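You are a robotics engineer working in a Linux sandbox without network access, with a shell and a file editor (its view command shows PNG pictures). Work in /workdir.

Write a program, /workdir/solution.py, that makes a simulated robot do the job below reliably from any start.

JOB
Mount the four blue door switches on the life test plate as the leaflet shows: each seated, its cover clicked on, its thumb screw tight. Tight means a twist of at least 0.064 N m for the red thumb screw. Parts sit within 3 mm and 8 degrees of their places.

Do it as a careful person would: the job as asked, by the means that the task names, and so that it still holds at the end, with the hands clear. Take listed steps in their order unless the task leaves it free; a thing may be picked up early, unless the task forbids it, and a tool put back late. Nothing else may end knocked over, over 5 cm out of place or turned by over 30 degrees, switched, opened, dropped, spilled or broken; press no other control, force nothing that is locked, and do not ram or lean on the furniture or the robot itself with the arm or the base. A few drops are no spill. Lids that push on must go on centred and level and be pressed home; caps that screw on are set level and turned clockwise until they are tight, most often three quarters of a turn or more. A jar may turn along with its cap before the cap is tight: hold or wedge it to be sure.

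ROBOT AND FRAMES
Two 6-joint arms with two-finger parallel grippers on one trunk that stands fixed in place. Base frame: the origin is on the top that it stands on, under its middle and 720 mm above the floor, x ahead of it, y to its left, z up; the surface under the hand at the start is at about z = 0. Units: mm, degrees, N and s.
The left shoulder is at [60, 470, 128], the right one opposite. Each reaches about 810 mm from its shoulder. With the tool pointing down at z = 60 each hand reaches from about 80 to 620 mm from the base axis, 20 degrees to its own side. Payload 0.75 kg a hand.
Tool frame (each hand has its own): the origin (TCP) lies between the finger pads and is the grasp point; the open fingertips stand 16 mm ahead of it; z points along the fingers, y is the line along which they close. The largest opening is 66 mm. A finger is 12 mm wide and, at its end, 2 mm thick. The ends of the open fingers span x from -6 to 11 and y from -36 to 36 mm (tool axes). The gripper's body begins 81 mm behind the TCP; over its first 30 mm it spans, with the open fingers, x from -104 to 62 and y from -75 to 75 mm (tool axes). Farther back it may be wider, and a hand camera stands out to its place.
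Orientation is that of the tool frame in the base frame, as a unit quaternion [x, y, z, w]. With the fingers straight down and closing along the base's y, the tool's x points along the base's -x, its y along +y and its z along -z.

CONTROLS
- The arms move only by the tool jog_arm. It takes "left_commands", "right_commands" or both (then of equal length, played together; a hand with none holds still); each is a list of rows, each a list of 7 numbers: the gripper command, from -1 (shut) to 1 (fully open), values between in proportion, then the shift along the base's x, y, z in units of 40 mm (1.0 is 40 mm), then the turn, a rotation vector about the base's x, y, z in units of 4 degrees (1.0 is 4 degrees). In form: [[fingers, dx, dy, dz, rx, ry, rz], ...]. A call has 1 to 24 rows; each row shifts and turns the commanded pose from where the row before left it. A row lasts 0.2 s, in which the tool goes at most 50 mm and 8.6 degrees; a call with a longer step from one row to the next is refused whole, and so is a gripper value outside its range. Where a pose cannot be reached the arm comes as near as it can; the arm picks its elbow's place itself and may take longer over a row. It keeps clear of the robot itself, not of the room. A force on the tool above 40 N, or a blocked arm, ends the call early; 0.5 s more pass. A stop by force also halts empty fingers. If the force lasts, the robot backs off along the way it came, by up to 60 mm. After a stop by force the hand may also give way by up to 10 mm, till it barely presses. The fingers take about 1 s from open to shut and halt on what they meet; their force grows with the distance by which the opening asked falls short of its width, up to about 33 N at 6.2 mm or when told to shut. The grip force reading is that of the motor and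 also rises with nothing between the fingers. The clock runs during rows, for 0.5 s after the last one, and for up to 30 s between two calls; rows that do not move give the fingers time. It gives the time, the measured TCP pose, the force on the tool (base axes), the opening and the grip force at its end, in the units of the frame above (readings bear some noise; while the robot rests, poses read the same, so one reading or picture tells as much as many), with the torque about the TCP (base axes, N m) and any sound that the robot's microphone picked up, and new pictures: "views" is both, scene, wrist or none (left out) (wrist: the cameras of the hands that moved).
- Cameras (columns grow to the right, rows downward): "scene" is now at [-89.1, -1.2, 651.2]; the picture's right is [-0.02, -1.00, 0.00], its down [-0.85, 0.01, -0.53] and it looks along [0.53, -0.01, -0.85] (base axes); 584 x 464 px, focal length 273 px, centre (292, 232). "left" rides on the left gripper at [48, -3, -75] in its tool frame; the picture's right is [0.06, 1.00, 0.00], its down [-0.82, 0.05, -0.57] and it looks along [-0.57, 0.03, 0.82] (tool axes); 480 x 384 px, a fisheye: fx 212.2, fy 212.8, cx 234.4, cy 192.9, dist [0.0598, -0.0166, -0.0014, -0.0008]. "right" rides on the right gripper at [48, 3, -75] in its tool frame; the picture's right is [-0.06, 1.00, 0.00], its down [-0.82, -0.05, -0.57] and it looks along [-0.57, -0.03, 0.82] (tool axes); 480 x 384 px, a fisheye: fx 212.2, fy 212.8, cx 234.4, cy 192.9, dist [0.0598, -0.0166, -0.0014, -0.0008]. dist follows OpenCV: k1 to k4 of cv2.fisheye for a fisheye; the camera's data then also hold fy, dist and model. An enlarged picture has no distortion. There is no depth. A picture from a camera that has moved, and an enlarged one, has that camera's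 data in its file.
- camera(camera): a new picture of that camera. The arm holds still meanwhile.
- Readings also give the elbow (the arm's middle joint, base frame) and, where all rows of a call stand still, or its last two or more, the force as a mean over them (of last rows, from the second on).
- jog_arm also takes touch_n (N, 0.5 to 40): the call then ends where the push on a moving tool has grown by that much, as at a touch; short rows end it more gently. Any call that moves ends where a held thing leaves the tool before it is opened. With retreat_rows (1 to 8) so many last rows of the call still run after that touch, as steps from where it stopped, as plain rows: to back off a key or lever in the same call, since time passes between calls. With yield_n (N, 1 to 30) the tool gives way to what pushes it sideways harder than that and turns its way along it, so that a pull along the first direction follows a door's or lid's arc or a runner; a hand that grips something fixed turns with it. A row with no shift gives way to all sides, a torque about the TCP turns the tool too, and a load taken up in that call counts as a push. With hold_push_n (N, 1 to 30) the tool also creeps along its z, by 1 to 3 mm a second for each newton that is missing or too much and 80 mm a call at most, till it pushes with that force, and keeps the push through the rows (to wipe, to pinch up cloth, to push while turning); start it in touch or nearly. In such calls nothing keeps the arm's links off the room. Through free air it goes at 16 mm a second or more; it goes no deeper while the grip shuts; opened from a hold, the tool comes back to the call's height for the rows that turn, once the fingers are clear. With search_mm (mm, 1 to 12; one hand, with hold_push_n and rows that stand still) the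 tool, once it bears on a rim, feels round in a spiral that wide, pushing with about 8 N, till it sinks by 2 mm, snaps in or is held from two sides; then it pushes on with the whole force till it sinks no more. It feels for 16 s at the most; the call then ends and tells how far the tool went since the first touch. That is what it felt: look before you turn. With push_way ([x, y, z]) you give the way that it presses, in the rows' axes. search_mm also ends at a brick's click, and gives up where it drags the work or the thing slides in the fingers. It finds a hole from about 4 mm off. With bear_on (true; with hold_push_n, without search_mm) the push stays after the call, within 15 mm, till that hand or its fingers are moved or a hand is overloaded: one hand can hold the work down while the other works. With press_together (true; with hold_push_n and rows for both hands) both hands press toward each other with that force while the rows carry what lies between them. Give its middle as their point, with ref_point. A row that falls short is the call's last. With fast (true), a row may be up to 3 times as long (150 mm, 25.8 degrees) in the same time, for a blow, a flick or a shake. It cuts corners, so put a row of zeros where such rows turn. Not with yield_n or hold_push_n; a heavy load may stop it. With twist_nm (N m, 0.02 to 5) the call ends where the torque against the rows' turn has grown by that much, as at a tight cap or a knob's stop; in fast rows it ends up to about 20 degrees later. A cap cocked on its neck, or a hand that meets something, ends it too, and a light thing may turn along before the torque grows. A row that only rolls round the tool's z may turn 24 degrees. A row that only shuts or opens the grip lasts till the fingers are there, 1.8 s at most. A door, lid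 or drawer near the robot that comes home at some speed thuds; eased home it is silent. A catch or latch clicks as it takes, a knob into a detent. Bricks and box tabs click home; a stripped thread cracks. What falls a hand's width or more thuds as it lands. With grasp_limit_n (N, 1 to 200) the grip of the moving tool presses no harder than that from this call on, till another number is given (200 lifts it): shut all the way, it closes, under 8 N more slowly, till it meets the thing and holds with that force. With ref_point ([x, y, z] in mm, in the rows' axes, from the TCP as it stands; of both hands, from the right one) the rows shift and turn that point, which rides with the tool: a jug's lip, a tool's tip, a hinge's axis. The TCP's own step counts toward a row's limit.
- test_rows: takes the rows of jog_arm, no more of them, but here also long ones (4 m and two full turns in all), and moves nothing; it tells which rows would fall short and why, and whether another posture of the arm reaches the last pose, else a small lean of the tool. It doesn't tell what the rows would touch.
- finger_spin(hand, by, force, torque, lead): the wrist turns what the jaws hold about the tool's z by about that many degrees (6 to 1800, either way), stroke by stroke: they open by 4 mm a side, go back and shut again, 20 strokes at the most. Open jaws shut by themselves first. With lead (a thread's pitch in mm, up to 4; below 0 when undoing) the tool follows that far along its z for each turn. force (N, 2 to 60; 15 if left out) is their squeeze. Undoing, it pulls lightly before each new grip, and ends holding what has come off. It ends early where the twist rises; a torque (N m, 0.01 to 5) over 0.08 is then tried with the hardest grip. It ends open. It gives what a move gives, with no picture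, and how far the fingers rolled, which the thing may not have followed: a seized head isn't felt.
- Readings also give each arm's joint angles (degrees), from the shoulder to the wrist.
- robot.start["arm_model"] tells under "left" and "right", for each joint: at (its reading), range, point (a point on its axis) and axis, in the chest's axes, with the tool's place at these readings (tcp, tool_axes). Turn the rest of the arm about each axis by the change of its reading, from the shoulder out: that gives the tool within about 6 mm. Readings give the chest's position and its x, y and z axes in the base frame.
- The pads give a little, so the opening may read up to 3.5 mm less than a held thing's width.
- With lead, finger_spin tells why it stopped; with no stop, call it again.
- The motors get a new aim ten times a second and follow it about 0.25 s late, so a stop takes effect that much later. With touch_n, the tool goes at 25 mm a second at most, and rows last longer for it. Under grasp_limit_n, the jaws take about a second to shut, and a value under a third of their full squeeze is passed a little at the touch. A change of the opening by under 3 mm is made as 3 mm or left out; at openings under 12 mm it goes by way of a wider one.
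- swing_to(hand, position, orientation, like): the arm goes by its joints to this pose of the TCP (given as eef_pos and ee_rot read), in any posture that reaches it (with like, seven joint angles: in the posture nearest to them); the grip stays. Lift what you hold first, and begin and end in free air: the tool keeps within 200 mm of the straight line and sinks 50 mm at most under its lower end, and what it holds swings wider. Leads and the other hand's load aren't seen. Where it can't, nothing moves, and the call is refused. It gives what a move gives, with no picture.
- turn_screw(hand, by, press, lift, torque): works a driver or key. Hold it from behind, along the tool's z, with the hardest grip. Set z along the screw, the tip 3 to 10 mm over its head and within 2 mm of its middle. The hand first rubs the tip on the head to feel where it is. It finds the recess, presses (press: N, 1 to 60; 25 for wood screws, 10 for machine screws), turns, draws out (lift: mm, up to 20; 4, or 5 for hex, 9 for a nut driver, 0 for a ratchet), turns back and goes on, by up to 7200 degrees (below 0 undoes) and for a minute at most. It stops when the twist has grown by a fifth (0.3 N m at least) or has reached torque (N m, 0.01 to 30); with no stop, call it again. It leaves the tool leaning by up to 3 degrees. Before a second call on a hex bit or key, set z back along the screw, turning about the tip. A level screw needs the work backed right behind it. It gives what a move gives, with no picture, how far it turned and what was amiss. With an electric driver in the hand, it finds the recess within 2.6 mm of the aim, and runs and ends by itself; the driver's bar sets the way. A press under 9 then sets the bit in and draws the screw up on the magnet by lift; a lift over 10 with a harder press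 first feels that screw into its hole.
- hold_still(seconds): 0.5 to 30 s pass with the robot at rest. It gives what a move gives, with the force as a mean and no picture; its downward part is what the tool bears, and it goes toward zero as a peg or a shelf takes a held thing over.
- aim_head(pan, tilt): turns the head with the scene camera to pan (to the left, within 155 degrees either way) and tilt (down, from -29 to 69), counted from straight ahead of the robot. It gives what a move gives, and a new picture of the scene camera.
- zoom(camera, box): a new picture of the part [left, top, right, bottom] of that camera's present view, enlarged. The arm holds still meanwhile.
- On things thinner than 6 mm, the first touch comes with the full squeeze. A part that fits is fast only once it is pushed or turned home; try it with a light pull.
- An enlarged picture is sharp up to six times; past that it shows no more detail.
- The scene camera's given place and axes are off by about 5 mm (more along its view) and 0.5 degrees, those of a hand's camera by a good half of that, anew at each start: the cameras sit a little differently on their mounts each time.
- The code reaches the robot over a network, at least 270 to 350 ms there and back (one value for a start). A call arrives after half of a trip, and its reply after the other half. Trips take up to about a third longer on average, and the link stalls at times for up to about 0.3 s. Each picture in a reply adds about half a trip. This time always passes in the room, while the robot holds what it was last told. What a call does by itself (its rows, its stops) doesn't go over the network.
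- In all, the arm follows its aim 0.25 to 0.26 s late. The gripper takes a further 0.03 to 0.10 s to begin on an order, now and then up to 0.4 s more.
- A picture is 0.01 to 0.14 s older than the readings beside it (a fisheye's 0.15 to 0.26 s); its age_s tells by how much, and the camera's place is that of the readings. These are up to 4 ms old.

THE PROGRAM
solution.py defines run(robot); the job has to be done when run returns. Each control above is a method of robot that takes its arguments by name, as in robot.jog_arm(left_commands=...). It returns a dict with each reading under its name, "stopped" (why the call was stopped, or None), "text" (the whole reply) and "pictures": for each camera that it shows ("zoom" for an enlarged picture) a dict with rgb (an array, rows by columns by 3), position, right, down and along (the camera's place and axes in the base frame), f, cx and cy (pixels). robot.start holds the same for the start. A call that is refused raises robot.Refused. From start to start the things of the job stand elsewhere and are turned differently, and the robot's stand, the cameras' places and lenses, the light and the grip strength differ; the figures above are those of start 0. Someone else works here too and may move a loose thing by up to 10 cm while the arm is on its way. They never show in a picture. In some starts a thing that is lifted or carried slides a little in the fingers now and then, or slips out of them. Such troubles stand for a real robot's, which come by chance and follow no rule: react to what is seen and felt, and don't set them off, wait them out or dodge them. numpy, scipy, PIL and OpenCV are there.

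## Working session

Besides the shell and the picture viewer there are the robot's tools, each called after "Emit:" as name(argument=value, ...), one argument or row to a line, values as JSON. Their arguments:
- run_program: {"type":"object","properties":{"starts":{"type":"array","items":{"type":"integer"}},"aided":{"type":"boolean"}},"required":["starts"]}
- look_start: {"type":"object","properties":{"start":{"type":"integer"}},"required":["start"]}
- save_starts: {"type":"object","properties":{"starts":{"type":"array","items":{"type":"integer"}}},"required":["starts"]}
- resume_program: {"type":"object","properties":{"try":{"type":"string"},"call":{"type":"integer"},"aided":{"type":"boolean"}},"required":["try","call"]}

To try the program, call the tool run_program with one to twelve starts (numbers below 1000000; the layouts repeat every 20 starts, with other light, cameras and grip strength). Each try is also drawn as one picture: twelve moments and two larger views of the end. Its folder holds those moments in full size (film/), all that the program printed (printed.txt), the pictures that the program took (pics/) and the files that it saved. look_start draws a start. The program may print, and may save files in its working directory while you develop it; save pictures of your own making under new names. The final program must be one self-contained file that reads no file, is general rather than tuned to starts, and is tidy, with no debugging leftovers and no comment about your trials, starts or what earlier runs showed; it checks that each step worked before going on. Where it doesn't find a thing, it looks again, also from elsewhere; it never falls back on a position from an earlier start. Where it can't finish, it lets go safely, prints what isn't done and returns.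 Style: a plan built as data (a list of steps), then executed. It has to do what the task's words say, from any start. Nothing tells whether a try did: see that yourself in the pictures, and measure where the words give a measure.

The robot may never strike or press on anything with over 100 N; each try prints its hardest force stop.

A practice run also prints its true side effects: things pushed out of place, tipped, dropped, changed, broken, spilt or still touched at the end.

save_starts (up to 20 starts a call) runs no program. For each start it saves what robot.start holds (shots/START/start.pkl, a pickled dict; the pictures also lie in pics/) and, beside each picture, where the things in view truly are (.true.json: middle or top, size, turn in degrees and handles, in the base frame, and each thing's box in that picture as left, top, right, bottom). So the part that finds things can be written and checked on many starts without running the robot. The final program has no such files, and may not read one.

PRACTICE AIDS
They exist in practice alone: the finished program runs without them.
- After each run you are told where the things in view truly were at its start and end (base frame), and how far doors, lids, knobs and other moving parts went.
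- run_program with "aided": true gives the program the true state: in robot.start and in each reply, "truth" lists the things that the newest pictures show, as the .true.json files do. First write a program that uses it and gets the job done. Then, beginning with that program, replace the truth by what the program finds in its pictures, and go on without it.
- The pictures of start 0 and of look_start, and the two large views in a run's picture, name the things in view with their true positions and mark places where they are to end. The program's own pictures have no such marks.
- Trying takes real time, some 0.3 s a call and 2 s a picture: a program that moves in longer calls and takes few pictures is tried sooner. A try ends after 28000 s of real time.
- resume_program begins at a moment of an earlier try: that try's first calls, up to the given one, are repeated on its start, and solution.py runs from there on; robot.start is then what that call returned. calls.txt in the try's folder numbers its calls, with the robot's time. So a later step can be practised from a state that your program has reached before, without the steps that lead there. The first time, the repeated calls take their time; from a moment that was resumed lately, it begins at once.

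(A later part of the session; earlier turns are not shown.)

View /workdir/pics/a.png

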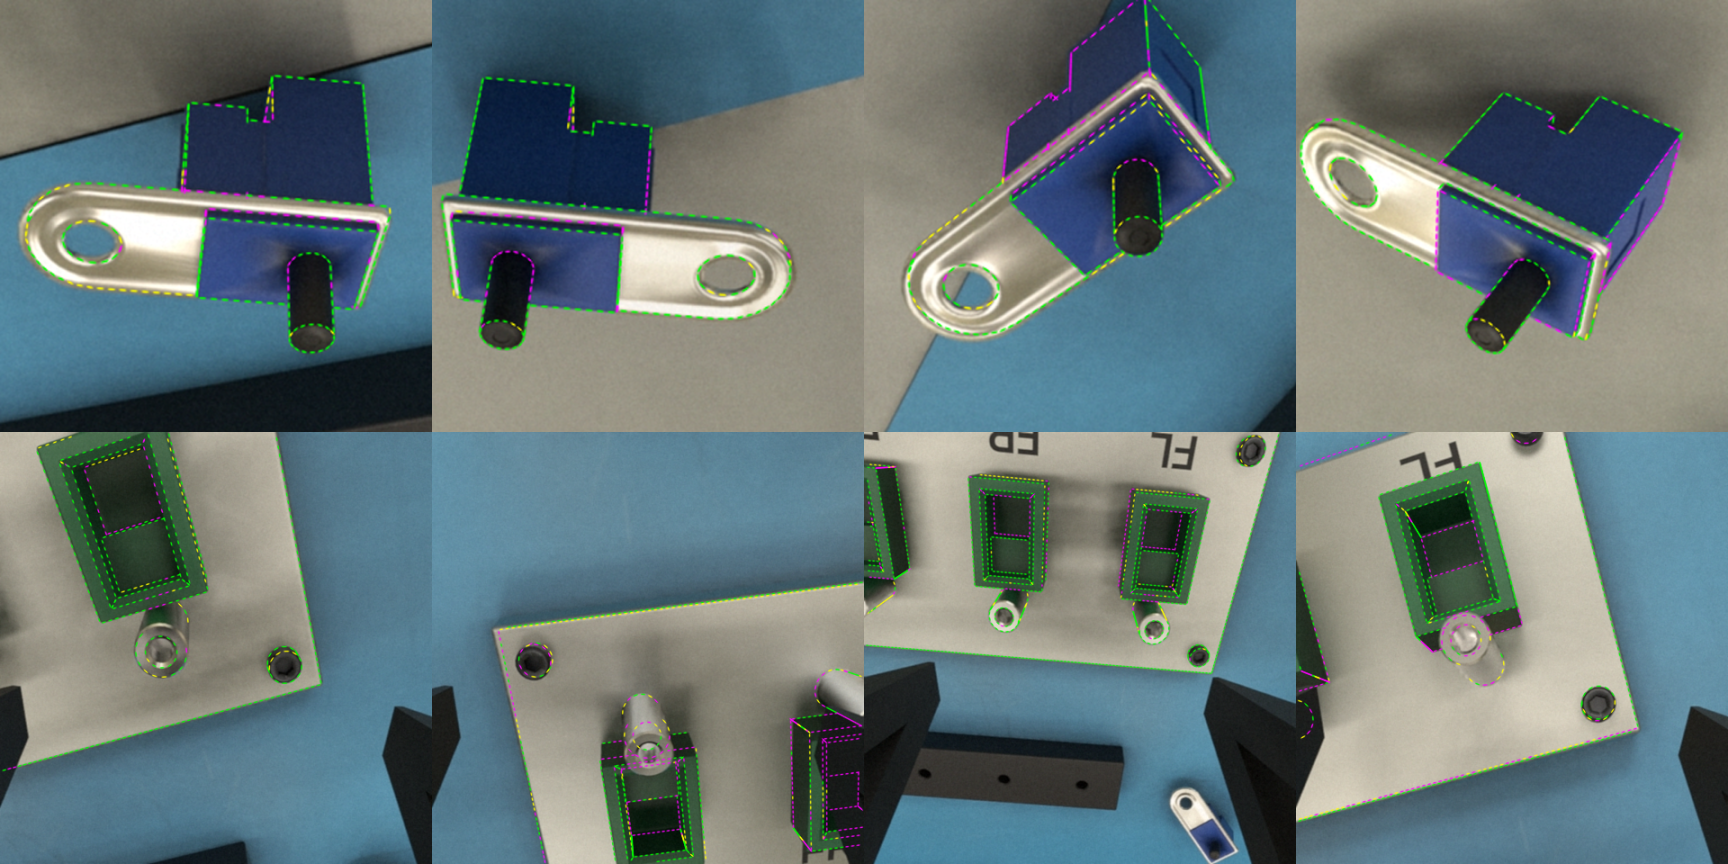

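```bash
cd /workdir; ls; ls runs dev src; wc -l src/* dev/*.py; cat src/a_geometry.py src/b_body.py
```

```text
dev
mont.py
pics
runs
shots
solution.py
src
start0
dev:
__pycache__
an1.py
base.py
fit1.pkl
fit1.py
fit2.pkl
fit2.py
fit3.pkl
fit3.py
pm.py

runs:
002_start0
003_start0
004_start0
005_start0
006_start0
006_start3
007_start0
007_start3
008_start0

src:
a_geometry.py
b_body.py
d_vision.py
   69 src/a_geometry.py
   99 src/b_body.py
  212 src/d_vision.py
    9 dev/an1.py
   76 dev/base.py
   21 dev/fit1.py
   19 dev/fit2.py
   17 dev/fit3.py
   69 dev/pm.py
  591 total
import itertools
from dataclasses import dataclass, field

import cv2
import numpy as np
from numpy.linalg import inv, norm
from scipy.spatial import ConvexHull
from scipy.spatial.transform import Rotation

cv2.setNumThreads(1)


# ---------------------------------------------------------------- geometry (mm, degrees)

UP = np.array([0.0, 0.0, 1.0])


def rot(vector):
    """Rotation matrix of a rotation vector."""
    return cv2.Rodrigues(np.radians(np.asarray(vector, float)))[0]


def rotvec(matrix):
    return Rotation.from_matrix(matrix[:3, :3]).as_rotvec(degrees=True)


def pose(rotation=np.eye(3), position=(0, 0, 0)):
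    matrix = np.eye(4)
    matrix[:3, :3], matrix[:3, 3] = rotation, position
    return matrix


def shift(x=0.0, y=0.0, z=0.0):
    return pose(position=(x, y, z))


def turn(x=0.0, y=0.0, z=0.0):
    return pose(rot((x, y, z)))


def apply(frame, points):
    return np.asarray(points, float) @ frame[:3, :3].T + frame[:3, 3]


def unit(vectors):
    return vectors / np.maximum(norm(vectors, axis=-1, keepdims=True), 1e-9)


def angle_between(a, b):
    return np.degrees(np.arccos(np.clip(unit(np.asarray(a, float)) @ unit(np.asarray(b, float)), -1, 1)))


def least_turn(a, b):
    """The smallest rotation that takes direction a to direction b."""
    return rot(unit(np.cross(a, b)) * angle_between(a, b))


def turned_about(frame, rotation, point):
    """The frame after a rotation about a point."""
    return shift(*point) @ pose(rotation) @ shift(*-np.asarray(point)) @ frame


def gap(a, b):
    """Distance and angle between two poses."""
    return norm(a[:3, 3] - b[:3, 3]), norm(rotvec(a[:3, :3] @ b[:3, :3].T))


def blend(a, b, share):
    return pose(rot(rotvec(b[:3, :3] @ a[:3, :3].T) * share) @ a[:3, :3], a[:3, 3] + (b[:3, 3] - a[:3, 3]) * share)


# ---------------------------------------------------------------- solid models

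ANY, BLUE, RED, GREEN, DARK, GREY, STEEL, MIRROR = range(8)   # what a surface looks like


def box(x0, x1, y0, y1, z0, z1):
    return np.array(list(itertools.product((x0, x1), (y0, y1), (z0, z1))), float)


def arc(x, y, radius, start=0, span=360, count=24):
    angles = np.radians(start + np.linspace(0, span, count, endpoint=span < 360))
    return np.c_[x + radius * np.cos(angles), y + radius * np.sin(angles)]


def at_height(outline, z):
    return np.c_[outline, np.full(len(outline), z)]


def prism(outline, z0, z1):
    return np.vstack([at_height(outline, z0), at_height(outline, z1)])


def lathe(x, y, *profile, count=24):
    """Corners of a round solid about a vertical axis; the profile lists (radius, z)."""
    return np.vstack([at_height(arc(x, y, radius, count=count), z) for radius, z in profile])


class Body:
    """A thing made of convex solids, (corners, stuff) each, with level rings that mark its holes."""

    def __init__(self, solids, rings=(), spacing=1.5):
        self.solids = [corners for corners, _ in solids]
        self.stuff = [stuff for _, stuff in solids]
        self.corners = np.vstack([*self.solids, *rings])
        self.planes, self.balls, edges, first = [], [], [], 0
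        for corners in self.solids:
            hull = ConvexHull(corners)
            self.planes.append(np.unique(hull.equations.round(5), axis=0))
            middle = (corners.min(0) + corners.max(0)) / 2
            self.balls.append((middle, norm(corners - middle, axis=1).max()))
            for face, (triangle, others) in enumerate(zip(hull.simplices, hull.neighbors)):
                for k, other in enumerate(others):
                    normals = hull.equations[[face, other], :3]
                    if face < other and normals[0] @ normals[1] < 0.9999:
                        edges.append((*(first + np.delete(triangle, k)), normals, False))
            first += len(corners)
        for ring in rings:
            edges += [(first + k, first + (k + 1) % len(ring), np.array([UP, UP]), True) for k in range(len(ring))]
            first += len(ring)
        samples = []
        for i, j, normals, is_ring in edges:
            length = norm(self.corners[j] - self.corners[i])
            count = max(1, round(length / spacing))
            samples += [(i, j, (k + 0.5) / count, length / count, normals, is_ring) for k in range(count)]
        self.i, self.j, self.share, self.length, self.normals, self.is_ring = map(np.array, zip(*samples))
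        run = self.corners[self.j] - self.corners[self.i]
        self.points, self.tangents = self.corners[self.i] + run * self.share[:, None], unit(run)
        self.sharp = self.is_ring | ((self.normals[:, 0] * self.normals[:, 1]).sum(1) < 0.85)
        self.low, self.high = self.corners.min(0), self.corners.max(0)
        self.middle = (self.low + self.high) / 2

    def cast(self, origin, rays):
        """Range, stuff and surface normal of what each unit ray meets first."""
        ranges, stuff, normals = np.full(len(rays), np.inf), np.full(len(rays), ANY), np.zeros((len(rays), 3))
        for planes, (middle, radius), material in zip(self.planes, self.balls, self.stuff):
            offset = middle - origin
            near = np.flatnonzero(offset @ offset - (rays @ offset) ** 2 <= radius ** 2)
            if not len(near):
                continue
            slope = rays[near] @ planes[:, :3].T
            slope[np.abs(slope) < 1e-9] = 1e-9
            reach = -(planes[:, :3] @ origin + planes[:, 3]) / slope
            entries = np.where(slope < 0, reach, -np.inf)
            entry = entries.max(1)
            hit = (entry < np.where(slope > 0, reach, np.inf).min(1)) & (entry > 0) & (entry < ranges[near])
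            near = near[hit]
            ranges[near], stuff[near], normals[near] = entry[hit], material, planes[entries[hit].argmax(1), :3]
        return ranges, stuff, normals

    def outline(self, eye, screens=()):
        """Edge samples that an eye sees past the screens, (body, pose) each, and the stuff on their two sides."""
        sight = self.points - eye
        facing = np.einsum("nkd,nd->nk", self.normals, sight) < 0
        index = np.flatnonzero(np.where(self.sharp, facing.any(1), facing[:, 0] != facing[:, 1]))
        ranges, rays = norm(sight[index], axis=1), unit(sight[index])
        across = np.cross(rays, self.tangents[index])
        keep = (self.cast(eye, rays)[0] > ranges - 0.4) & (norm(across, axis=1) > 0.3)
        for body, frame in screens:
            keep &= body.cast(apply(inv(frame), eye), rays @ frame[:3, :3])[0] > ranges
        index, across = index[keep], unit(across[keep])
        sides = np.vstack([sight[index] - 0.3 * across, sight[index] + 0.3 * across])
        ranges, stuff, normals = (v.reshape(2, len(index), *v.shape[1:]) for v in self.cast(eye, unit(sides)))
        creased = ((normals[0] * normals[1]).sum(1) < 0.85) & (stuff[0] != MIRROR)
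        stepped = np.abs(np.minimum(ranges[0], 1e4) - np.minimum(ranges[1], 1e4)) > 2.5
        keep = self.is_ring[index] | (stuff[0] != stuff[1]) | ((stuff[0] != ANY) & (creased | stepped))
        stuff[:, self.is_ring[index]] = ANY
        return index[keep], across[keep], stuff[:, keep]
```

```bash
cd /workdir; cat src/d_vision.py; cat dev/base.py
```

```text
# ---------------------------------------------------------------- pictures and pose fitting

def ramp(values, low, high):
    return np.clip((values - low) / (high - low), 0, 1)


def camera_pose(data):
    axes = np.array([data["right"], data["down"], data["along"]], float).T
    return pose(Rotation.from_matrix(axes).as_matrix(), data["position"])


class Picture:
    """An undistorted picture; frame is the camera's pose in the space in which things are located."""

    def __init__(self, data, frame=None):
        self.rgb = np.asarray(data["rgb"], np.float32)
        self.f, self.centre = data["f"], np.array([data["cx"], data["cy"]]) - 0.5
        self.frame = camera_pose(data) if frame is None else frame
        self.size = np.array(self.rgb.shape[1::-1])
        self._blurred = {}
        smooth = self.blurred(0.8)
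        red, green, blue = np.moveaxis(np.log(smooth + 6), 2, 0)
        light = smooth.max(2) / max(np.percentile(smooth.max(2), 80), 60)
        self.stuff = np.ones((8, *light.shape), np.float32)
        self.stuff[BLUE] = ramp(blue - green, 0.33, 0.5) * ramp(blue - red, 0.4, 0.6)
        self.stuff[RED] = ramp(red - green, 0.45, 0.8)
        self.stuff[GREEN] = ramp(green - np.maximum(red, blue), 0.12, 0.28)
        plain = 1 - self.stuff[BLUE:DARK].max(0)
        self.stuff[DARK] = plain * ramp(light, 0.65, 0.4)
        self.stuff[GREY] = plain * ramp(blue - red, 0.45, 0.25)
        self.stuff[[STEEL, MIRROR]] = 0.3 + 0.7 * plain

    def blurred(self, sigma):
        sigma = round(2 ** (round(2 * np.log2(sigma)) / 2), 2)
        if sigma not in self._blurred:
            self._blurred[sigma] = cv2.GaussianBlur(self.rgb, (0, 0), sigma)
        return self._blurred[sigma]

    def project(self, points):
        local = apply(inv(self.frame), points)
        return local[..., :2] / np.maximum(local[..., 2:], 1) * self.f + self.centre

    def holds(self, pixels, margin=3):
        return ((pixels >= margin) & (pixels < self.size - margin)).all(-1)

    def on_level(self, pixel, z):
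        """The point at height z that shows at a pixel."""
        ray = self.frame[:3, :3] @ np.append((np.asarray(pixel) - self.centre) / self.f, 1)
        return self.frame[:3, 3] + ray * (z - self.frame[2, 3]) / ray[2]

    def scale(self, point):
        """Pixels per mm at a point."""
        return self.f / max(apply(inv(self.frame), point)[2], 1)


def lookup(image, pixels):
    pixels = pixels.astype(np.float32)
    return cv2.remap(image, pixels[..., 0], pixels[..., 1], cv2.INTER_LINEAR, borderMode=cv2.BORDER_REPLICATE)


class Trace:
    """The edges of a body that a picture should show, and where it does show them."""

    def __init__(self, picture, body, frame, screens=()):
        eye = apply(inv(frame), picture.frame[:3, 3])
        index, across, stuff = body.outline(eye, [(other, inv(frame) @ place) for other, place in screens])
        keep = picture.holds(picture.project(apply(frame, body.points[index])))
        self.picture, self.body = picture, body
        self.index, self.across, self.stuff = index[keep], across[keep], stuff[:, keep]
        self.points = body.points[self.index]
        plain = (self.stuff[0] == self.stuff[1]) & (self.stuff[0] != ANY)
        self.weight = body.length[self.index] * np.where(plain, 0.5, 1.0)
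        self.scale = picture.scale(apply(frame, body.middle))
        self.lay(frame)

    def lay(self, frame):
        def project(points):
            return self.picture.project(apply(frame, points))
        self.pixels = project(self.points)
        self.tangent = unit(project(self.points + 0.1 * self.body.tangents[self.index]) - self.pixels)
        self.normal = self.tangent[:, ::-1] * [-1, 1]
        self.normal *= np.sign(((project(self.points + 0.1 * self.across) - self.pixels) * self.normal).sum(1))[:, None]

    def match(self, frame, spread):
        """Seek each edge along its normal; spread (pixels) is how far off it is likely to be."""
        self.lay(frame)
        step = max(0.7, spread / 4)
        offsets = np.arange(-13, 14) * step
        line = self.pixels[:, None] + self.normal[:, None] * offsets[:, None]
        image = self.picture.blurred(max(0.7, 0.6 * step))
        aside = self.tangent[:, None] * max(1.5, step, 0.35 * self.scale)
        colour = sum(lookup(image, line + k * aside) for k in (-1, 0, 1)) / 3
        contrast = np.zeros(line.shape[:2])
        contrast[:, 1:-1] = norm(colour[:, 2:] - colour[:, :-2], axis=2)
        relative = contrast / (norm(colour, axis=2) + 40)
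        score = np.maximum(relative - 0.008, 0) / (relative + 0.03)
        reach = int(np.clip(round(2.2 / step), 2, 3))
        for material in np.unique(self.stuff[self.stuff != ANY]):
            likeness = lookup(self.picture.stuff[material], line)
            for side, roll in ((0, reach), (1, -reach)):
                shown = np.roll(likeness, roll, 1)
                own, other = self.stuff[side] == material, self.stuff[1 - side] == material
                score[own] *= 0.1 + 0.9 * shown[own]
                if material in (BLUE, RED, GREEN):
                    score[other & ~own] *= 1 - 0.85 * shown[other & ~own]
        score *= (contrast >= np.roll(contrast, 1, 1)) & (contrast > np.roll(contrast, -1, 1))
        score[:, :reach] = score[:, -reach:] = 0
        odds = (score * np.exp(-0.5 * (offsets / (1.5 * spread)) ** 2)) ** 2
        best = odds.argmax(1).clip(1, len(offsets) - 2)
        rows = np.arange(len(best))
        before, peak, after = (contrast[rows, best + k] for k in (-1, 0, 1))
        self.offset = offsets[best] + step * np.clip(0.5 * (after - before) / (2 * peak - before - after + 1e-6), -1, 1)
        self.target = self.pixels + self.normal * self.offset[:, None]
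        self.strength = score[rows, best]
        self.trust = self.weight * self.strength * (odds[rows, best] / (odds.sum(1) + 1e-9)) ** 2

    def equations(self, frame, pivot):
        """Each edge's miss in pixels, and its change with a shift and a turn about the pivot."""
        camera = self.picture.frame
        world = apply(frame, self.points)
        local = apply(inv(camera), world)
        flat = local[:, :2] / local[:, 2:]
        miss = ((self.target - flat * self.picture.f - self.picture.centre) * self.normal).sum(1)
        slope = np.c_[self.normal, -(self.normal * flat).sum(1)] * (self.picture.f / local[:, 2:]) @ camera[:3, :3].T
        return miss, np.c_[slope, np.radians(np.cross(world - pivot, slope))]

    @property
    def tolerance(self):
        return max(0.8, 0.22 * self.scale)


@dataclass
class Fit:
    frame: np.ndarray
    quality: float = 0.0    # share of the expected edges that were found in place
    seen: float = 0.0       # length of the expected edges, mm
    information: np.ndarray = None


def fit(picture, body, guess, spread=3.0, sigma=(10, 10, 10, 10, 10, 10), screens=(), prior=None):
    """Refine a body's pose on a picture's edges.

    spread is how far off the guess may look (mm); sigma weighs the pull toward the prior pose (mm and degrees).
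    """
    frame, prior = guess, guess if prior is None else prior
    stiffness = np.diag(1 / np.square(sigma)) if np.ndim(sigma) == 1 else sigma
    trace = Trace(picture, body, frame, screens)
    spreads = np.geomspace(max(spread * trace.scale, 2.0), 1.5 * trace.tolerance, 4 + int(min(spread, 4)))
    for k, pixels in enumerate(spreads):
        if k in (2, len(spreads) - 1):
            trace = Trace(picture, body, frame, screens)
        if len(trace.index) < 10:
            return Fit(guess)
        trace.match(frame, pixels)
        for width in (1.5 * pixels, pixels, 0.7 * pixels):
            pivot = apply(frame, body.middle)
            miss, slope = trace.equations(frame, pivot)
            weight = trace.trust / (1 + (miss / width) ** 2) ** 2 / (3 * width ** 2)
            drift = np.r_[apply(prior, body.middle) - pivot, rotvec(prior[:3, :3] @ frame[:3, :3].T)]
            information = slope.T @ (slope * weight[:, None])
            step = np.linalg.solve(information + stiffness, slope.T @ (miss * weight) + stiffness @ drift)
            frame = shift(*step[:3]) @ turned_about(frame, rot(step[3:]), pivot)
    miss = trace.equations(frame, pivot)[0]
    found = ramp(trace.strength, 0.1, 0.45) * np.exp(-0.5 * (miss / trace.tolerance) ** 2)
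    return Fit(frame, found @ trace.weight / trace.weight.sum(), trace.weight.sum(), information)


def search(picture, body, frames, radius, screens=(), keep=4):
    """Slide each of the poses across the picture by up to radius (mm); the best, as (score, pixel shift, pose)."""
    scale = picture.scale(apply(frames[0], body.middle))
    shrink = min(1.0, 1.3 / scale)
    image = cv2.resize(picture.blurred(max(0.7, 0.4 / shrink)), None, fx=shrink, fy=shrink, interpolation=cv2.INTER_AREA)
    level = norm(image, axis=2) + 40
    dx, dy = (cv2.Sobel(image, cv2.CV_32F, *order) / 4 / level[..., None] for order in ((1, 0), (0, 1)))
    whole = np.sqrt((dx ** 2 + dy ** 2).sum(2)) + 1e-6
    layers = []
    for heading in np.arange(8) * np.pi / 8:
        along = norm(dx * np.cos(heading) + dy * np.sin(heading), axis=2)
        layers.append(cv2.dilate(((along / whole) ** 4 * ramp(whole, 0.015, 0.09)).astype(np.float32), np.ones((3, 3))))
    layers += [cv2.resize(layer, image.shape[1::-1], interpolation=cv2.INTER_AREA) for layer in picture.stuff]
    reach = int(radius * scale * shrink) + 1
    layers = np.pad(np.array(layers), ((0, 0), (reach, reach), (reach, reach)), constant_values=0.2)
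    windows = np.lib.stride_tricks.sliding_window_view(layers, (2 * reach + 1, 2 * reach + 1), axis=(1, 2))

    def votes(layer, pixels, weight):
        u, v = np.clip(np.rint((pixels + 0.5) * shrink - 0.5).astype(int), 0, np.array(image.shape[1::-1]) - 1).T
        return np.tensordot(weight.astype(np.float32), windows[layer, v, u], 1)

    found = []
    for frame in frames:
        trace = Trace(picture, body, frame, screens)
        if len(trace.index) < 10:
            continue
        heading = np.rint(np.arctan2(trace.normal[:, 1], trace.normal[:, 0]) * 8 / np.pi).astype(int) % 8
        score = votes(heading, trace.pixels, trace.weight)
        for side, sign in ((0, -1), (1, 1)):
            border = (trace.stuff[side] != trace.stuff[1 - side]) & np.isin(trace.stuff[side], (BLUE, RED, GREEN))
            inward = sign * trace.normal[border] * max(scale, 1.5)
            for way in (1, -1) if border.any() else ():
                score += way * votes(8 + trace.stuff[side][border], trace.pixels[border] + way * inward, trace.weight[border])
        score /= trace.weight.sum() ** 0.75
        v, u = np.unravel_index(score.argmax(), score.shape)
        found.append((score[v, u], (np.array([u, v]) - reach) / shrink, frame))
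    return sorted(found, key=lambda item: -item[0])[:keep]


def slid_level(picture, body, frame, pixels):
    """The pose moved at its own height so that it shows shifted by so many pixels."""
    middle = apply(frame, body.middle)
    return shift(*(picture.on_level(picture.project(middle) + pixels, middle[2]) - middle)) @ frame
import numpy as np, pickle, cv2
from scipy.spatial.transform import Rotation as Rot
D=np.pi/180
def rv(v): return Rot.from_rotvec(np.asarray(v,float),degrees=True).as_matrix()
def rx(a): return rv([a,0,0])
def ry(a): return rv([0,a,0])
def rz(a): return rv([0,0,a])
def logR(R): return Rot.from_matrix(R).as_rotvec(degrees=True)
def pose(R=np.eye(3),p=(0,0,0)):
    T=np.eye(4); T[:3,:3]=R; T[:3,3]=p; return T
inv=np.linalg.inv
DOWN=ry(180)
def reading(r,s): return pose(Rot.from_quat(r[s+'_ee_rot']).as_matrix(),r[s+'_eef_pos'])
class Kin:
    def __init__(s,side):
        s.s=1 if side=='right' else -1
        s.sh=np.array([60,-470*s.s,128.]); s.L=(305.94,300.,199.7); s.off=11.31
    def fk(s,q):
        a=rz(s.s*q[0]); e=s.sh+a@ry(q[1]+s.off)@[0,0,s.L[0]]
        b=a@ry(q[1]+q[2]); w=e+b@[0,0,s.L[1]]
        R=b@rz(s.s*q[3])@ry(q[4])@rz(s.s*q[5])
        return pose(R,w+R@[0,0,s.L[2]])
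    def ik(s,T,like=None):
        w=T[:3,3]-T[:3,2]*s.L[2]-s.sh
        az=np.degrees(np.arctan2(w[1],w[0])); r=np.hypot(w[0],w[1]); d=np.linalg.norm(w)
        c=(d*d-s.L[0]**2-s.L[1]**2)/(2*s.L[0]*s.L[1])
        if abs(c)>1: return None
        e=np.arccos(c)
        u=np.degrees(np.arctan2(r,w[2])-np.arctan2(s.L[1]*np.sin(e),s.L[0]+s.L[1]*c))
        q2=u-s.off; q3=np.degrees(e)+s.off
        M=(rz(az)@ry(q2+q3)).T@T[:3,:3]
        q5=np.degrees(np.arccos(np.clip(M[2,2],-1,1))); q4=np.degrees(np.arctan2(M[1,2],M[0,2])); q6=np.degrees(np.arctan2(M[2,1],-M[2,0]))
        return np.array([s.s*az,q2,q3,s.s*q4,q5,s.s*q6])
    def jac(s,q):
        T=s.fk(q); J=np.zeros((6,6))
        for i in range(6):
            d=np.array(q,float); d[i]+=1e-3; U=s.fk(d)
            J[:3,i]=(U[:3,3]-T[:3,3])/1e-3/D/1000; J[3:,i]=logR(U[:3,:3]@T[:3,:3].T)/1e-3
        return J
def qof(r,s): return np.array(r[s+'_joint angles'])[[0,1,3,4,5,6]]
class Arm:
    def __init__(s,robot,side,log):
        s.robot,s.side,s.log=robot,side,log; s.k=Kin(side); s.r=robot.start; s.cmd=reading(s.r,side); s.g=1.
    @property
    def T(s): return reading(s.r,s.side)
    def rows(s,Ts,**kw):
        rows=[]; c=s.cmd
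        for T in Ts:
            rows.append([s.g,*((T[:3,3]-c[:3,3])/40),*(logR(T[:3,:3]@c[:3,:3].T)/4)]); c=T
        for i in range(0,len(rows),24):
            s.r=s.robot.jog_arm(**{s.side+'_commands':[[float(x) for x in r] for r in rows[i:i+24]]},**kw)
        s.cmd=c
        s.log.append(dict(side=s.side,cmd=c,rows=rows,r={k:v for k,v in s.r.items() if k!='pictures'}))
        if s.r['stopped']: print('STOPPED',s.r['stopped'])
        return s.r
    def line(s,T,mm=30,deg=8,a=None):
        a=s.cmd if a is None else a; d=T[:3,3]-a[:3,3]; w=logR(T[:3,:3]@a[:3,:3].T)
        n=int(max(np.linalg.norm(d)/mm,np.linalg.norm(w)/deg))+1
        return [pose(rv(w*t)@a[:3,:3],a[:3,3]+d*t) for t in np.arange(1,n+1)/n]
    def go(s,T,mm=30,deg=8,hold=0,**kw): return s.rows(s.line(T,mm,deg)+[T]*hold,**kw)
    def grip(s,mm,n=1,**kw):
        s.g=float(np.clip(mm/33-1,-1,1)); return s.rows([s.cmd]*n,**kw)
    def zoom(s,box,name=None):
        r=s.robot.zoom(camera=s.side,box=[int(b) for b in box])
        p=dict(r['pictures']['zoom']); p['T']=s.T; p['name']=name; p['side']=s.side; p["opening"]=s.r[s.side+'_opening']; p['truth']=r.get('truth')
        s.log.append(dict(pic=p)); return p
def save(log,name='log.pkl'): pickle.dump(log,open(name,'wb'))
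def jline(A,q,mm=35,deg=8):
    q0=A.k.ik(A.cmd); n=1
    while True:
        Ts=[A.k.fk(q0+(q-q0)*t) for t in np.arange(0,n+1)/n]
        if all(np.linalg.norm(b[:3,3]-a[:3,3])<mm and np.linalg.norm(logR(b[:3,:3]@a[:3,:3].T))<deg for a,b in zip(Ts,Ts[1:])): return Ts[1:]
        n+=1
def jgo(A,T,hold=0,**kw):
    q=A.k.ik(T); assert q is not None and abs(q[5])<174 and q[4]<125,q
    return A.rows(jline(A,q)+[T]*hold,**kw)
```

```bash
cd /workdir; cat dev/pm.py; cat dev/fit3.py; cat solution.py
```

```text
# parametric models, for measuring
exec(open('/workdir/src/a_geometry.py').read()+open('/workdir/src/b_body.py').read()+open('/workdir/src/d_vision.py').read())
from types import SimpleNamespace as NS
def sw(p):
    p=NS(**p)
    tab=np.vstack([[[p.t0,-p.tw],[p.t0,p.tw]],arc(p.tc,0,p.tw,-90,180,11)])
    return [(box(p.b0,p.b1,-p.bw,p.bw,0,p.z1),BLUE),(box(p.b1,p.n1,-p.bw,p.bw,p.nz,p.z1),BLUE),(box(p.n1,p.b2,-p.bw,p.bw,p.fz,p.z1),BLUE),
            (prism(tab,p.z1,p.z2),MIRROR),(box(p.c0,p.c1,-p.cw,p.cw,p.z2,p.z3),BLUE),(lathe(0,0,(p.pr,p.z3),(p.pr,p.z4),count=16),DARK)],[at_height(arc(p.hx,0,p.hr,count=14),p.z2)]
SW=dict(t0=-8.6,tw=8.8,tc=27.5,b0=-7,b1=5.4,n1=8.7,b2=16.5,bw=6.3,nz=9,fz=6.7,z1=25.2,z2=26.3,c0=-7.3,c1=13.75,cw=7.2,z3=27.85,pr=2.7,z4=39.2,hx=27.5,hr=3.7)
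def cv(p):
    p=NS(**p)
    rear=np.vstack([arc(p.x0+p.r,p.w-p.r,p.r,90,90,6),arc(p.x0+p.r,p.r-p.w,p.r,180,90,6),[[p.x1,-p.w],[p.x1,p.w]]])
    def front(i): return np.vstack([[[p.x1,i-p.w],[p.x1,p.w-i]],arc(p.hx,0,p.w-i,-90,180,13)])
    return [(prism(rear,0,p.z1),GREY),(np.vstack([prism(front(0),0,p.z2),at_height(front(p.ch),p.z3)]),GREY),
            (lathe(0,0,(p.r0,p.z1),(p.r1,p.z4),(p.r2,p.z5)),GREY),(lathe(0,0,(p.r3,p.z5),(p.r3,p.z6),count=20),GREY)],[at_height(arc(p.h2,0,p.hr,count=18),p.z3)]
CV=dict(x0=-10.9,r=4.5,w=11,x1=14,hx=27.2,z1=5.4,z2=6.4,z3=7.2,ch=.3,r0=9.4,r1=10.7,z4=9.3,r2=5.2,z5=14.7,r3=4.95,z6=18.6,h2=27.4,hr=5)
def sc(p):
    p=NS(**p)
    return [(lathe(0,0,(p.r0,0),(p.r0,p.z1),count=12),STEEL),(lathe(0,0,(p.r1,p.z1),(p.r1,p.z2)),STEEL),(lathe(0,0,(p.r2,p.z2),(p.r2,p.z3),count=16),STEEL),
            (lathe(0,0,(p.r3,p.z3),(p.r4,p.z3+.8),(p.r4,p.z4-.8),(p.r5,p.z4),count=32),RED)],[]
SC=dict(r0=2,z1=10.6,r1=7.1,z2=12.3,r2=4.55,z3=24.9,r3=9.2,r4=10.1,r5=9.2,z4=37)
def pl(p):
    p=NS(**p); S=[(box(p.x0,p.x1,-p.w,p.w,0,p.z0),STEEL)]; Rg=[]
    for x in (p.bx0,p.bx1):
        for y in (-p.by,p.by): S.append((lathe(x,y,(p.br,p.z0),(p.br,p.bz),count=12),DARK))
    for k in (-1.5,-.5,.5,1.5):
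        y=k*p.pitch
        def rect(x0,x1,w,z): return at_height(np.array([[x0,y-w],[x1,y-w],[x1,y+w],[x0,y+w]]),z)
        loops=[rect(p.s0,p.s1,p.sw,p.z0),rect(p.s0,p.s1,p.sw,p.sz),rect(p.i0-p.c,p.i1+p.c,p.iw+p.c,p.sz),rect(p.i0,p.i1,p.iw,p.sz-p.cz),rect(p.i0,p.i1,p.iw,p.z0)]
        for j in range(4): S.append((np.vstack([l[[j,(j+1)%4]] for l in loops]),GREEN))
        S.append((box(p.fx,p.i1,y-p.iw,y+p.iw,p.z0,p.f1),GREEN))
        S.append((lathe(p.hx,y,(p.pr,p.z0),(p.pr,p.pz),count=16),MIRROR)); Rg.append(at_height(arc(p.hx,y,p.hr,count=12),p.pz))
    return S,Rg
PL=dict(x0=-33.5,x1=53.3,w=111.4,z0=12,bx0=-24.6,bx1=44.6,by=102.75,br=4.2,bz=16,pitch=52,s0=-11.5,s1=20.8,sw=11.9,sz=28.2,i0=-7.5,i1=17,iw=7,c=1.5,cz=1.5,fx=6,f1=19,hx=27.5,pr=5.1,pz=38,hr=3.2)
def draw(pic,body,frame,screens=(),zoom=1,img=None,match=True):
    im=cv2.resize(np.clip(pic.rgb,0,255).astype(np.uint8)[...,::-1],None,fx=zoom,fy=zoom,interpolation=cv2.INTER_CUBIC) if img is None else img
    t=Trace(pic,body,frame,screens)
    if len(t.index)<2: return im
    t.match(frame,1.5*t.tolerance)
    for p,g,o,s,l in zip(t.pixels,t.tangent,t.offset,t.strength,t.body.length[t.index]):
        c=(0,255,0) if abs(o)<t.tolerance and s>.25 else (0,255,255) if s>.25 and abs(o)<2*t.tolerance else (255,0,255)
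        h=g*min(l*t.scale*.25,2.5)
        a=((p-h+.5)*zoom-.5)*16; b=((p+h+.5)*zoom-.5)*16
        cv2.line(im,tuple(a.astype(int)),tuple(b.astype(int)),c,1,cv2.LINE_AA,4)
    return im
def verts(fn,p):
    S,Rg=fn(p); return np.vstack([c for c,_ in S]+list(Rg))
def bundle(fn,p,views,fixed=(),spreads=(1.2,1.0,.8,.6,.5,.4,.3,.3),spacing=1.0,ps=1.0,verbose=True):
    """views: list of [Picture, frame, screens]"""
    p=dict(p); keys=[k for k in p if k not in fixed]; K=len(keys)
    for sp in spreads:
        b=Body(*fn(p),spacing=spacing); dV=[(verts(fn,{**p,k:p[k]+.01})-b.corners)/.01 for k in keys]
        dP=np.stack([d[b.i]*(1-b.share[:,None])+d[b.j]*b.share[:,None] for d in dV],2)
        H=np.eye(K)/ps**2; g=np.zeros(K); keep=[]
        for v in views:
            P,F=v[:2]; t=Trace(P,b,F,v[2] if len(v)>2 else ()); px=max(sp*t.scale,1.2); t.match(F,px); pv=apply(F,b.middle)
            m,J=t.equations(F,pv); Jp=np.einsum('nd,ndk->nk',J[:,:3]@F[:3,:3],dP[t.index])
            w=t.trust/(1+(m/(px))**2)**2/(3*(px)**2)
            A=J.T@(J*w[:,None])+np.eye(6)*.01; Bm=J.T@(Jp*w[:,None]); a=J.T@(m*w)
            H+=Jp.T@(Jp*w[:,None])-Bm.T@np.linalg.solve(A,Bm); g+=Jp.T@(m*w)-Bm.T@np.linalg.solve(A,a); keep.append((A,Bm,a,pv))
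        d=np.linalg.solve(H,g)
        for k,x in zip(keys,d): p[k]=float(p[k]+x)
        for v,(A,Bm,a,pv) in zip(views,keep):
            s=np.linalg.solve(A,a-Bm@d); v[1]=shift(*s[:3])@turned_about(v[1],rot(s[3:]),pv)
    if verbose: print(' '.join(f'{k}={p[k]:.2f}({s:.2f})' for k,s in zip(keys,np.sqrt(np.diag(inv(H))))))
    return p
def loadpic(path):
    import json
    d=json.load(open(path[:-4]+'.json')); d['rgb']=cv2.imread(path)[...,::-1]; return d
import sys,pickle,time; sys.path.insert(0,'/workdir/dev'); sys.path.insert(0,'/workdir')
from pm import *
from mont import montage
res=pickle.load(open('/workdir/dev/fit2.pkl','rb')); rng=np.random.default_rng(0); ims={}
for n,fn,p,fixed in (('sw',sw,SW,('hx',)),('cover',cv,CV,('w',)),('screw',sc,SC,('z4',)),('socket',pl,PL,('pitch','hx','c','cz'))):
    b=Body(*fn(p),spacing=2 if n=='socket' else 1.5); V=[]
    def jig(F): return shift(*rng.normal(size=3)*1.5)@turned_about(F,rot(rng.normal(size=3)*(1 if n=='socket' else 3)),apply(F,b.middle))
    for d,F in res[n+'_views']:
        P=Picture(d); fs=[fit(P,b,jig(F),spread=2.5) for _ in range(5)]; f=max(fs,key=lambda f:f.quality); V.append([P,f.frame])
        print(n,np.round([g.quality for g in fs],2),np.round([norm(apply(g.frame,b.middle)-apply(f.frame,b.middle)) for g in fs],1))
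    p=bundle(fn,p,V,fixed=fixed,spreads=(.8,.8,.6,.6,.5,.4,.4,.3,.3,.3)); res[n]=p; b=Body(*fn(p))
    q=[fit(P,b,F,spread=.7) for P,F in V]; print(n,np.round([f.quality for f in q],2))
    ims[n]=[draw(P,b,f.frame) for (P,F),f in zip(V,q)]
    res[n+'_views']=[(d,f.frame) for (d,F),f in zip(res[n+'_views'],q)]
pickle.dump(res,open('/workdir/dev/fit3.pkl','wb'))
c=lambda i:cv2.resize(i[90:400,90:400],None,fx=1.55,fy=1.55,interpolation=cv2.INTER_CUBIC)
montage([c(i) for i in ims['sw'][3:6]+ims['sw'][8:9]]+ims['socket'][:3:2]+ims['socket'][7:8]+[ims['socket'][4]],4,'/workdir/pics/a.png',0.9)
import sys; sys.path.insert(0,'/workdir/dev')
from base import *
def run(robot):
    log=[]
    try: go(robot,log)
    finally: save(log)
def go(robot,log):
    L=Arm(robot,'left',log); R=Arm(robot,'right',log)
    def where(name,near):
        r=robot.camera(camera='scene')
        t=min([t for t in r['truth'] if t['name'].startswith(name)],key=lambda t:np.linalg.norm(np.array(t['centre'][:2])-near))
        return np.array(t['centre']),t['yaw']
    def look(A,p,yaw,tilt,name,d=40,h=62,roll=0):
        Rm=rz(yaw)@DOWN@ry(tilt)@rx(roll)
        T=pose(Rm,np.array(p)-Rm[:,2]*d+[0,0,5]); q=A.k.ik(T)
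        if q is None or abs(q[5])>172 or q[4]>120: print('skip',name,yaw); return
        U=A.cmd.copy(); U[2,3]=max(U[2,3],100); V=T.copy(); V[2,3]+=40
        A.rows(A.line(U)); jgo(A,V); A.go(T,hold=2)
        A.zoom([235-h,140-h,235+h,140+h],name)
    jgo(L,pose(DOWN,[300,400,200]))
    p,y=where('blue',[338,334])
    for dy,t in ((0,0),(90,0),(180,0),(-90,0),(90,-25),(-90,-25),(45,-15),(0,-25),(180,-25),(0,30)): look(L,p+[0,0,10],y+dy,t,'sw')
    p,y=where('blue',[181,288])
    for dy,t in ((90,-25),(-90,-25),(180,-10),(-90,20)): look(L,p+[0,0,10],y+dy,t,'swt')
    for yaw,t in ((0,0),(-90,0),(-170,0),(60,0),(0,30),(-90,-20)): look(L,[340,125,30],yaw,t,'socket',h=70)
    look(L,[418,110,16],0,0,'holder');look(L,[400,110,16],-40,25,'holder')
    look(L,[343,250,16],0,10,'carrier',h=90)
    p,y=where('red',[209,10])
    for dy,t in ((0,0),(-90,0),(-180,0),(-45,0)): look(L,p,y+dy,t,'screw',h=50)
    U=L.cmd.copy(); U[2,3]=150; L.go(U); jgo(L,pose(DOWN,[300,400,200]))
    L.zoom([130,110,340,260],'fingers'); L.grip(20,n=5); L.zoom([160,100,310,250],'fingers'); L.grip(0,n=5); L.zoom([160,100,310,250],'fingers')
    jgo(R,pose(DOWN,[250,-200,200]))
    p,y=where('grey',[276,-162])
    for dy,t in ((0,0),(90,0),(180,0),(-90,0),(90,-25),(180,-25),(0,-25),(0,30)): look(R,p,y+dy,t,'cover')
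    p,y=where('red',[313,-226])
    for dy,t in ((90,0),(-90,0),(90,30),(0,-20),(180,-20)): look(R,p,y+dy,t,'screw',h=50)
```

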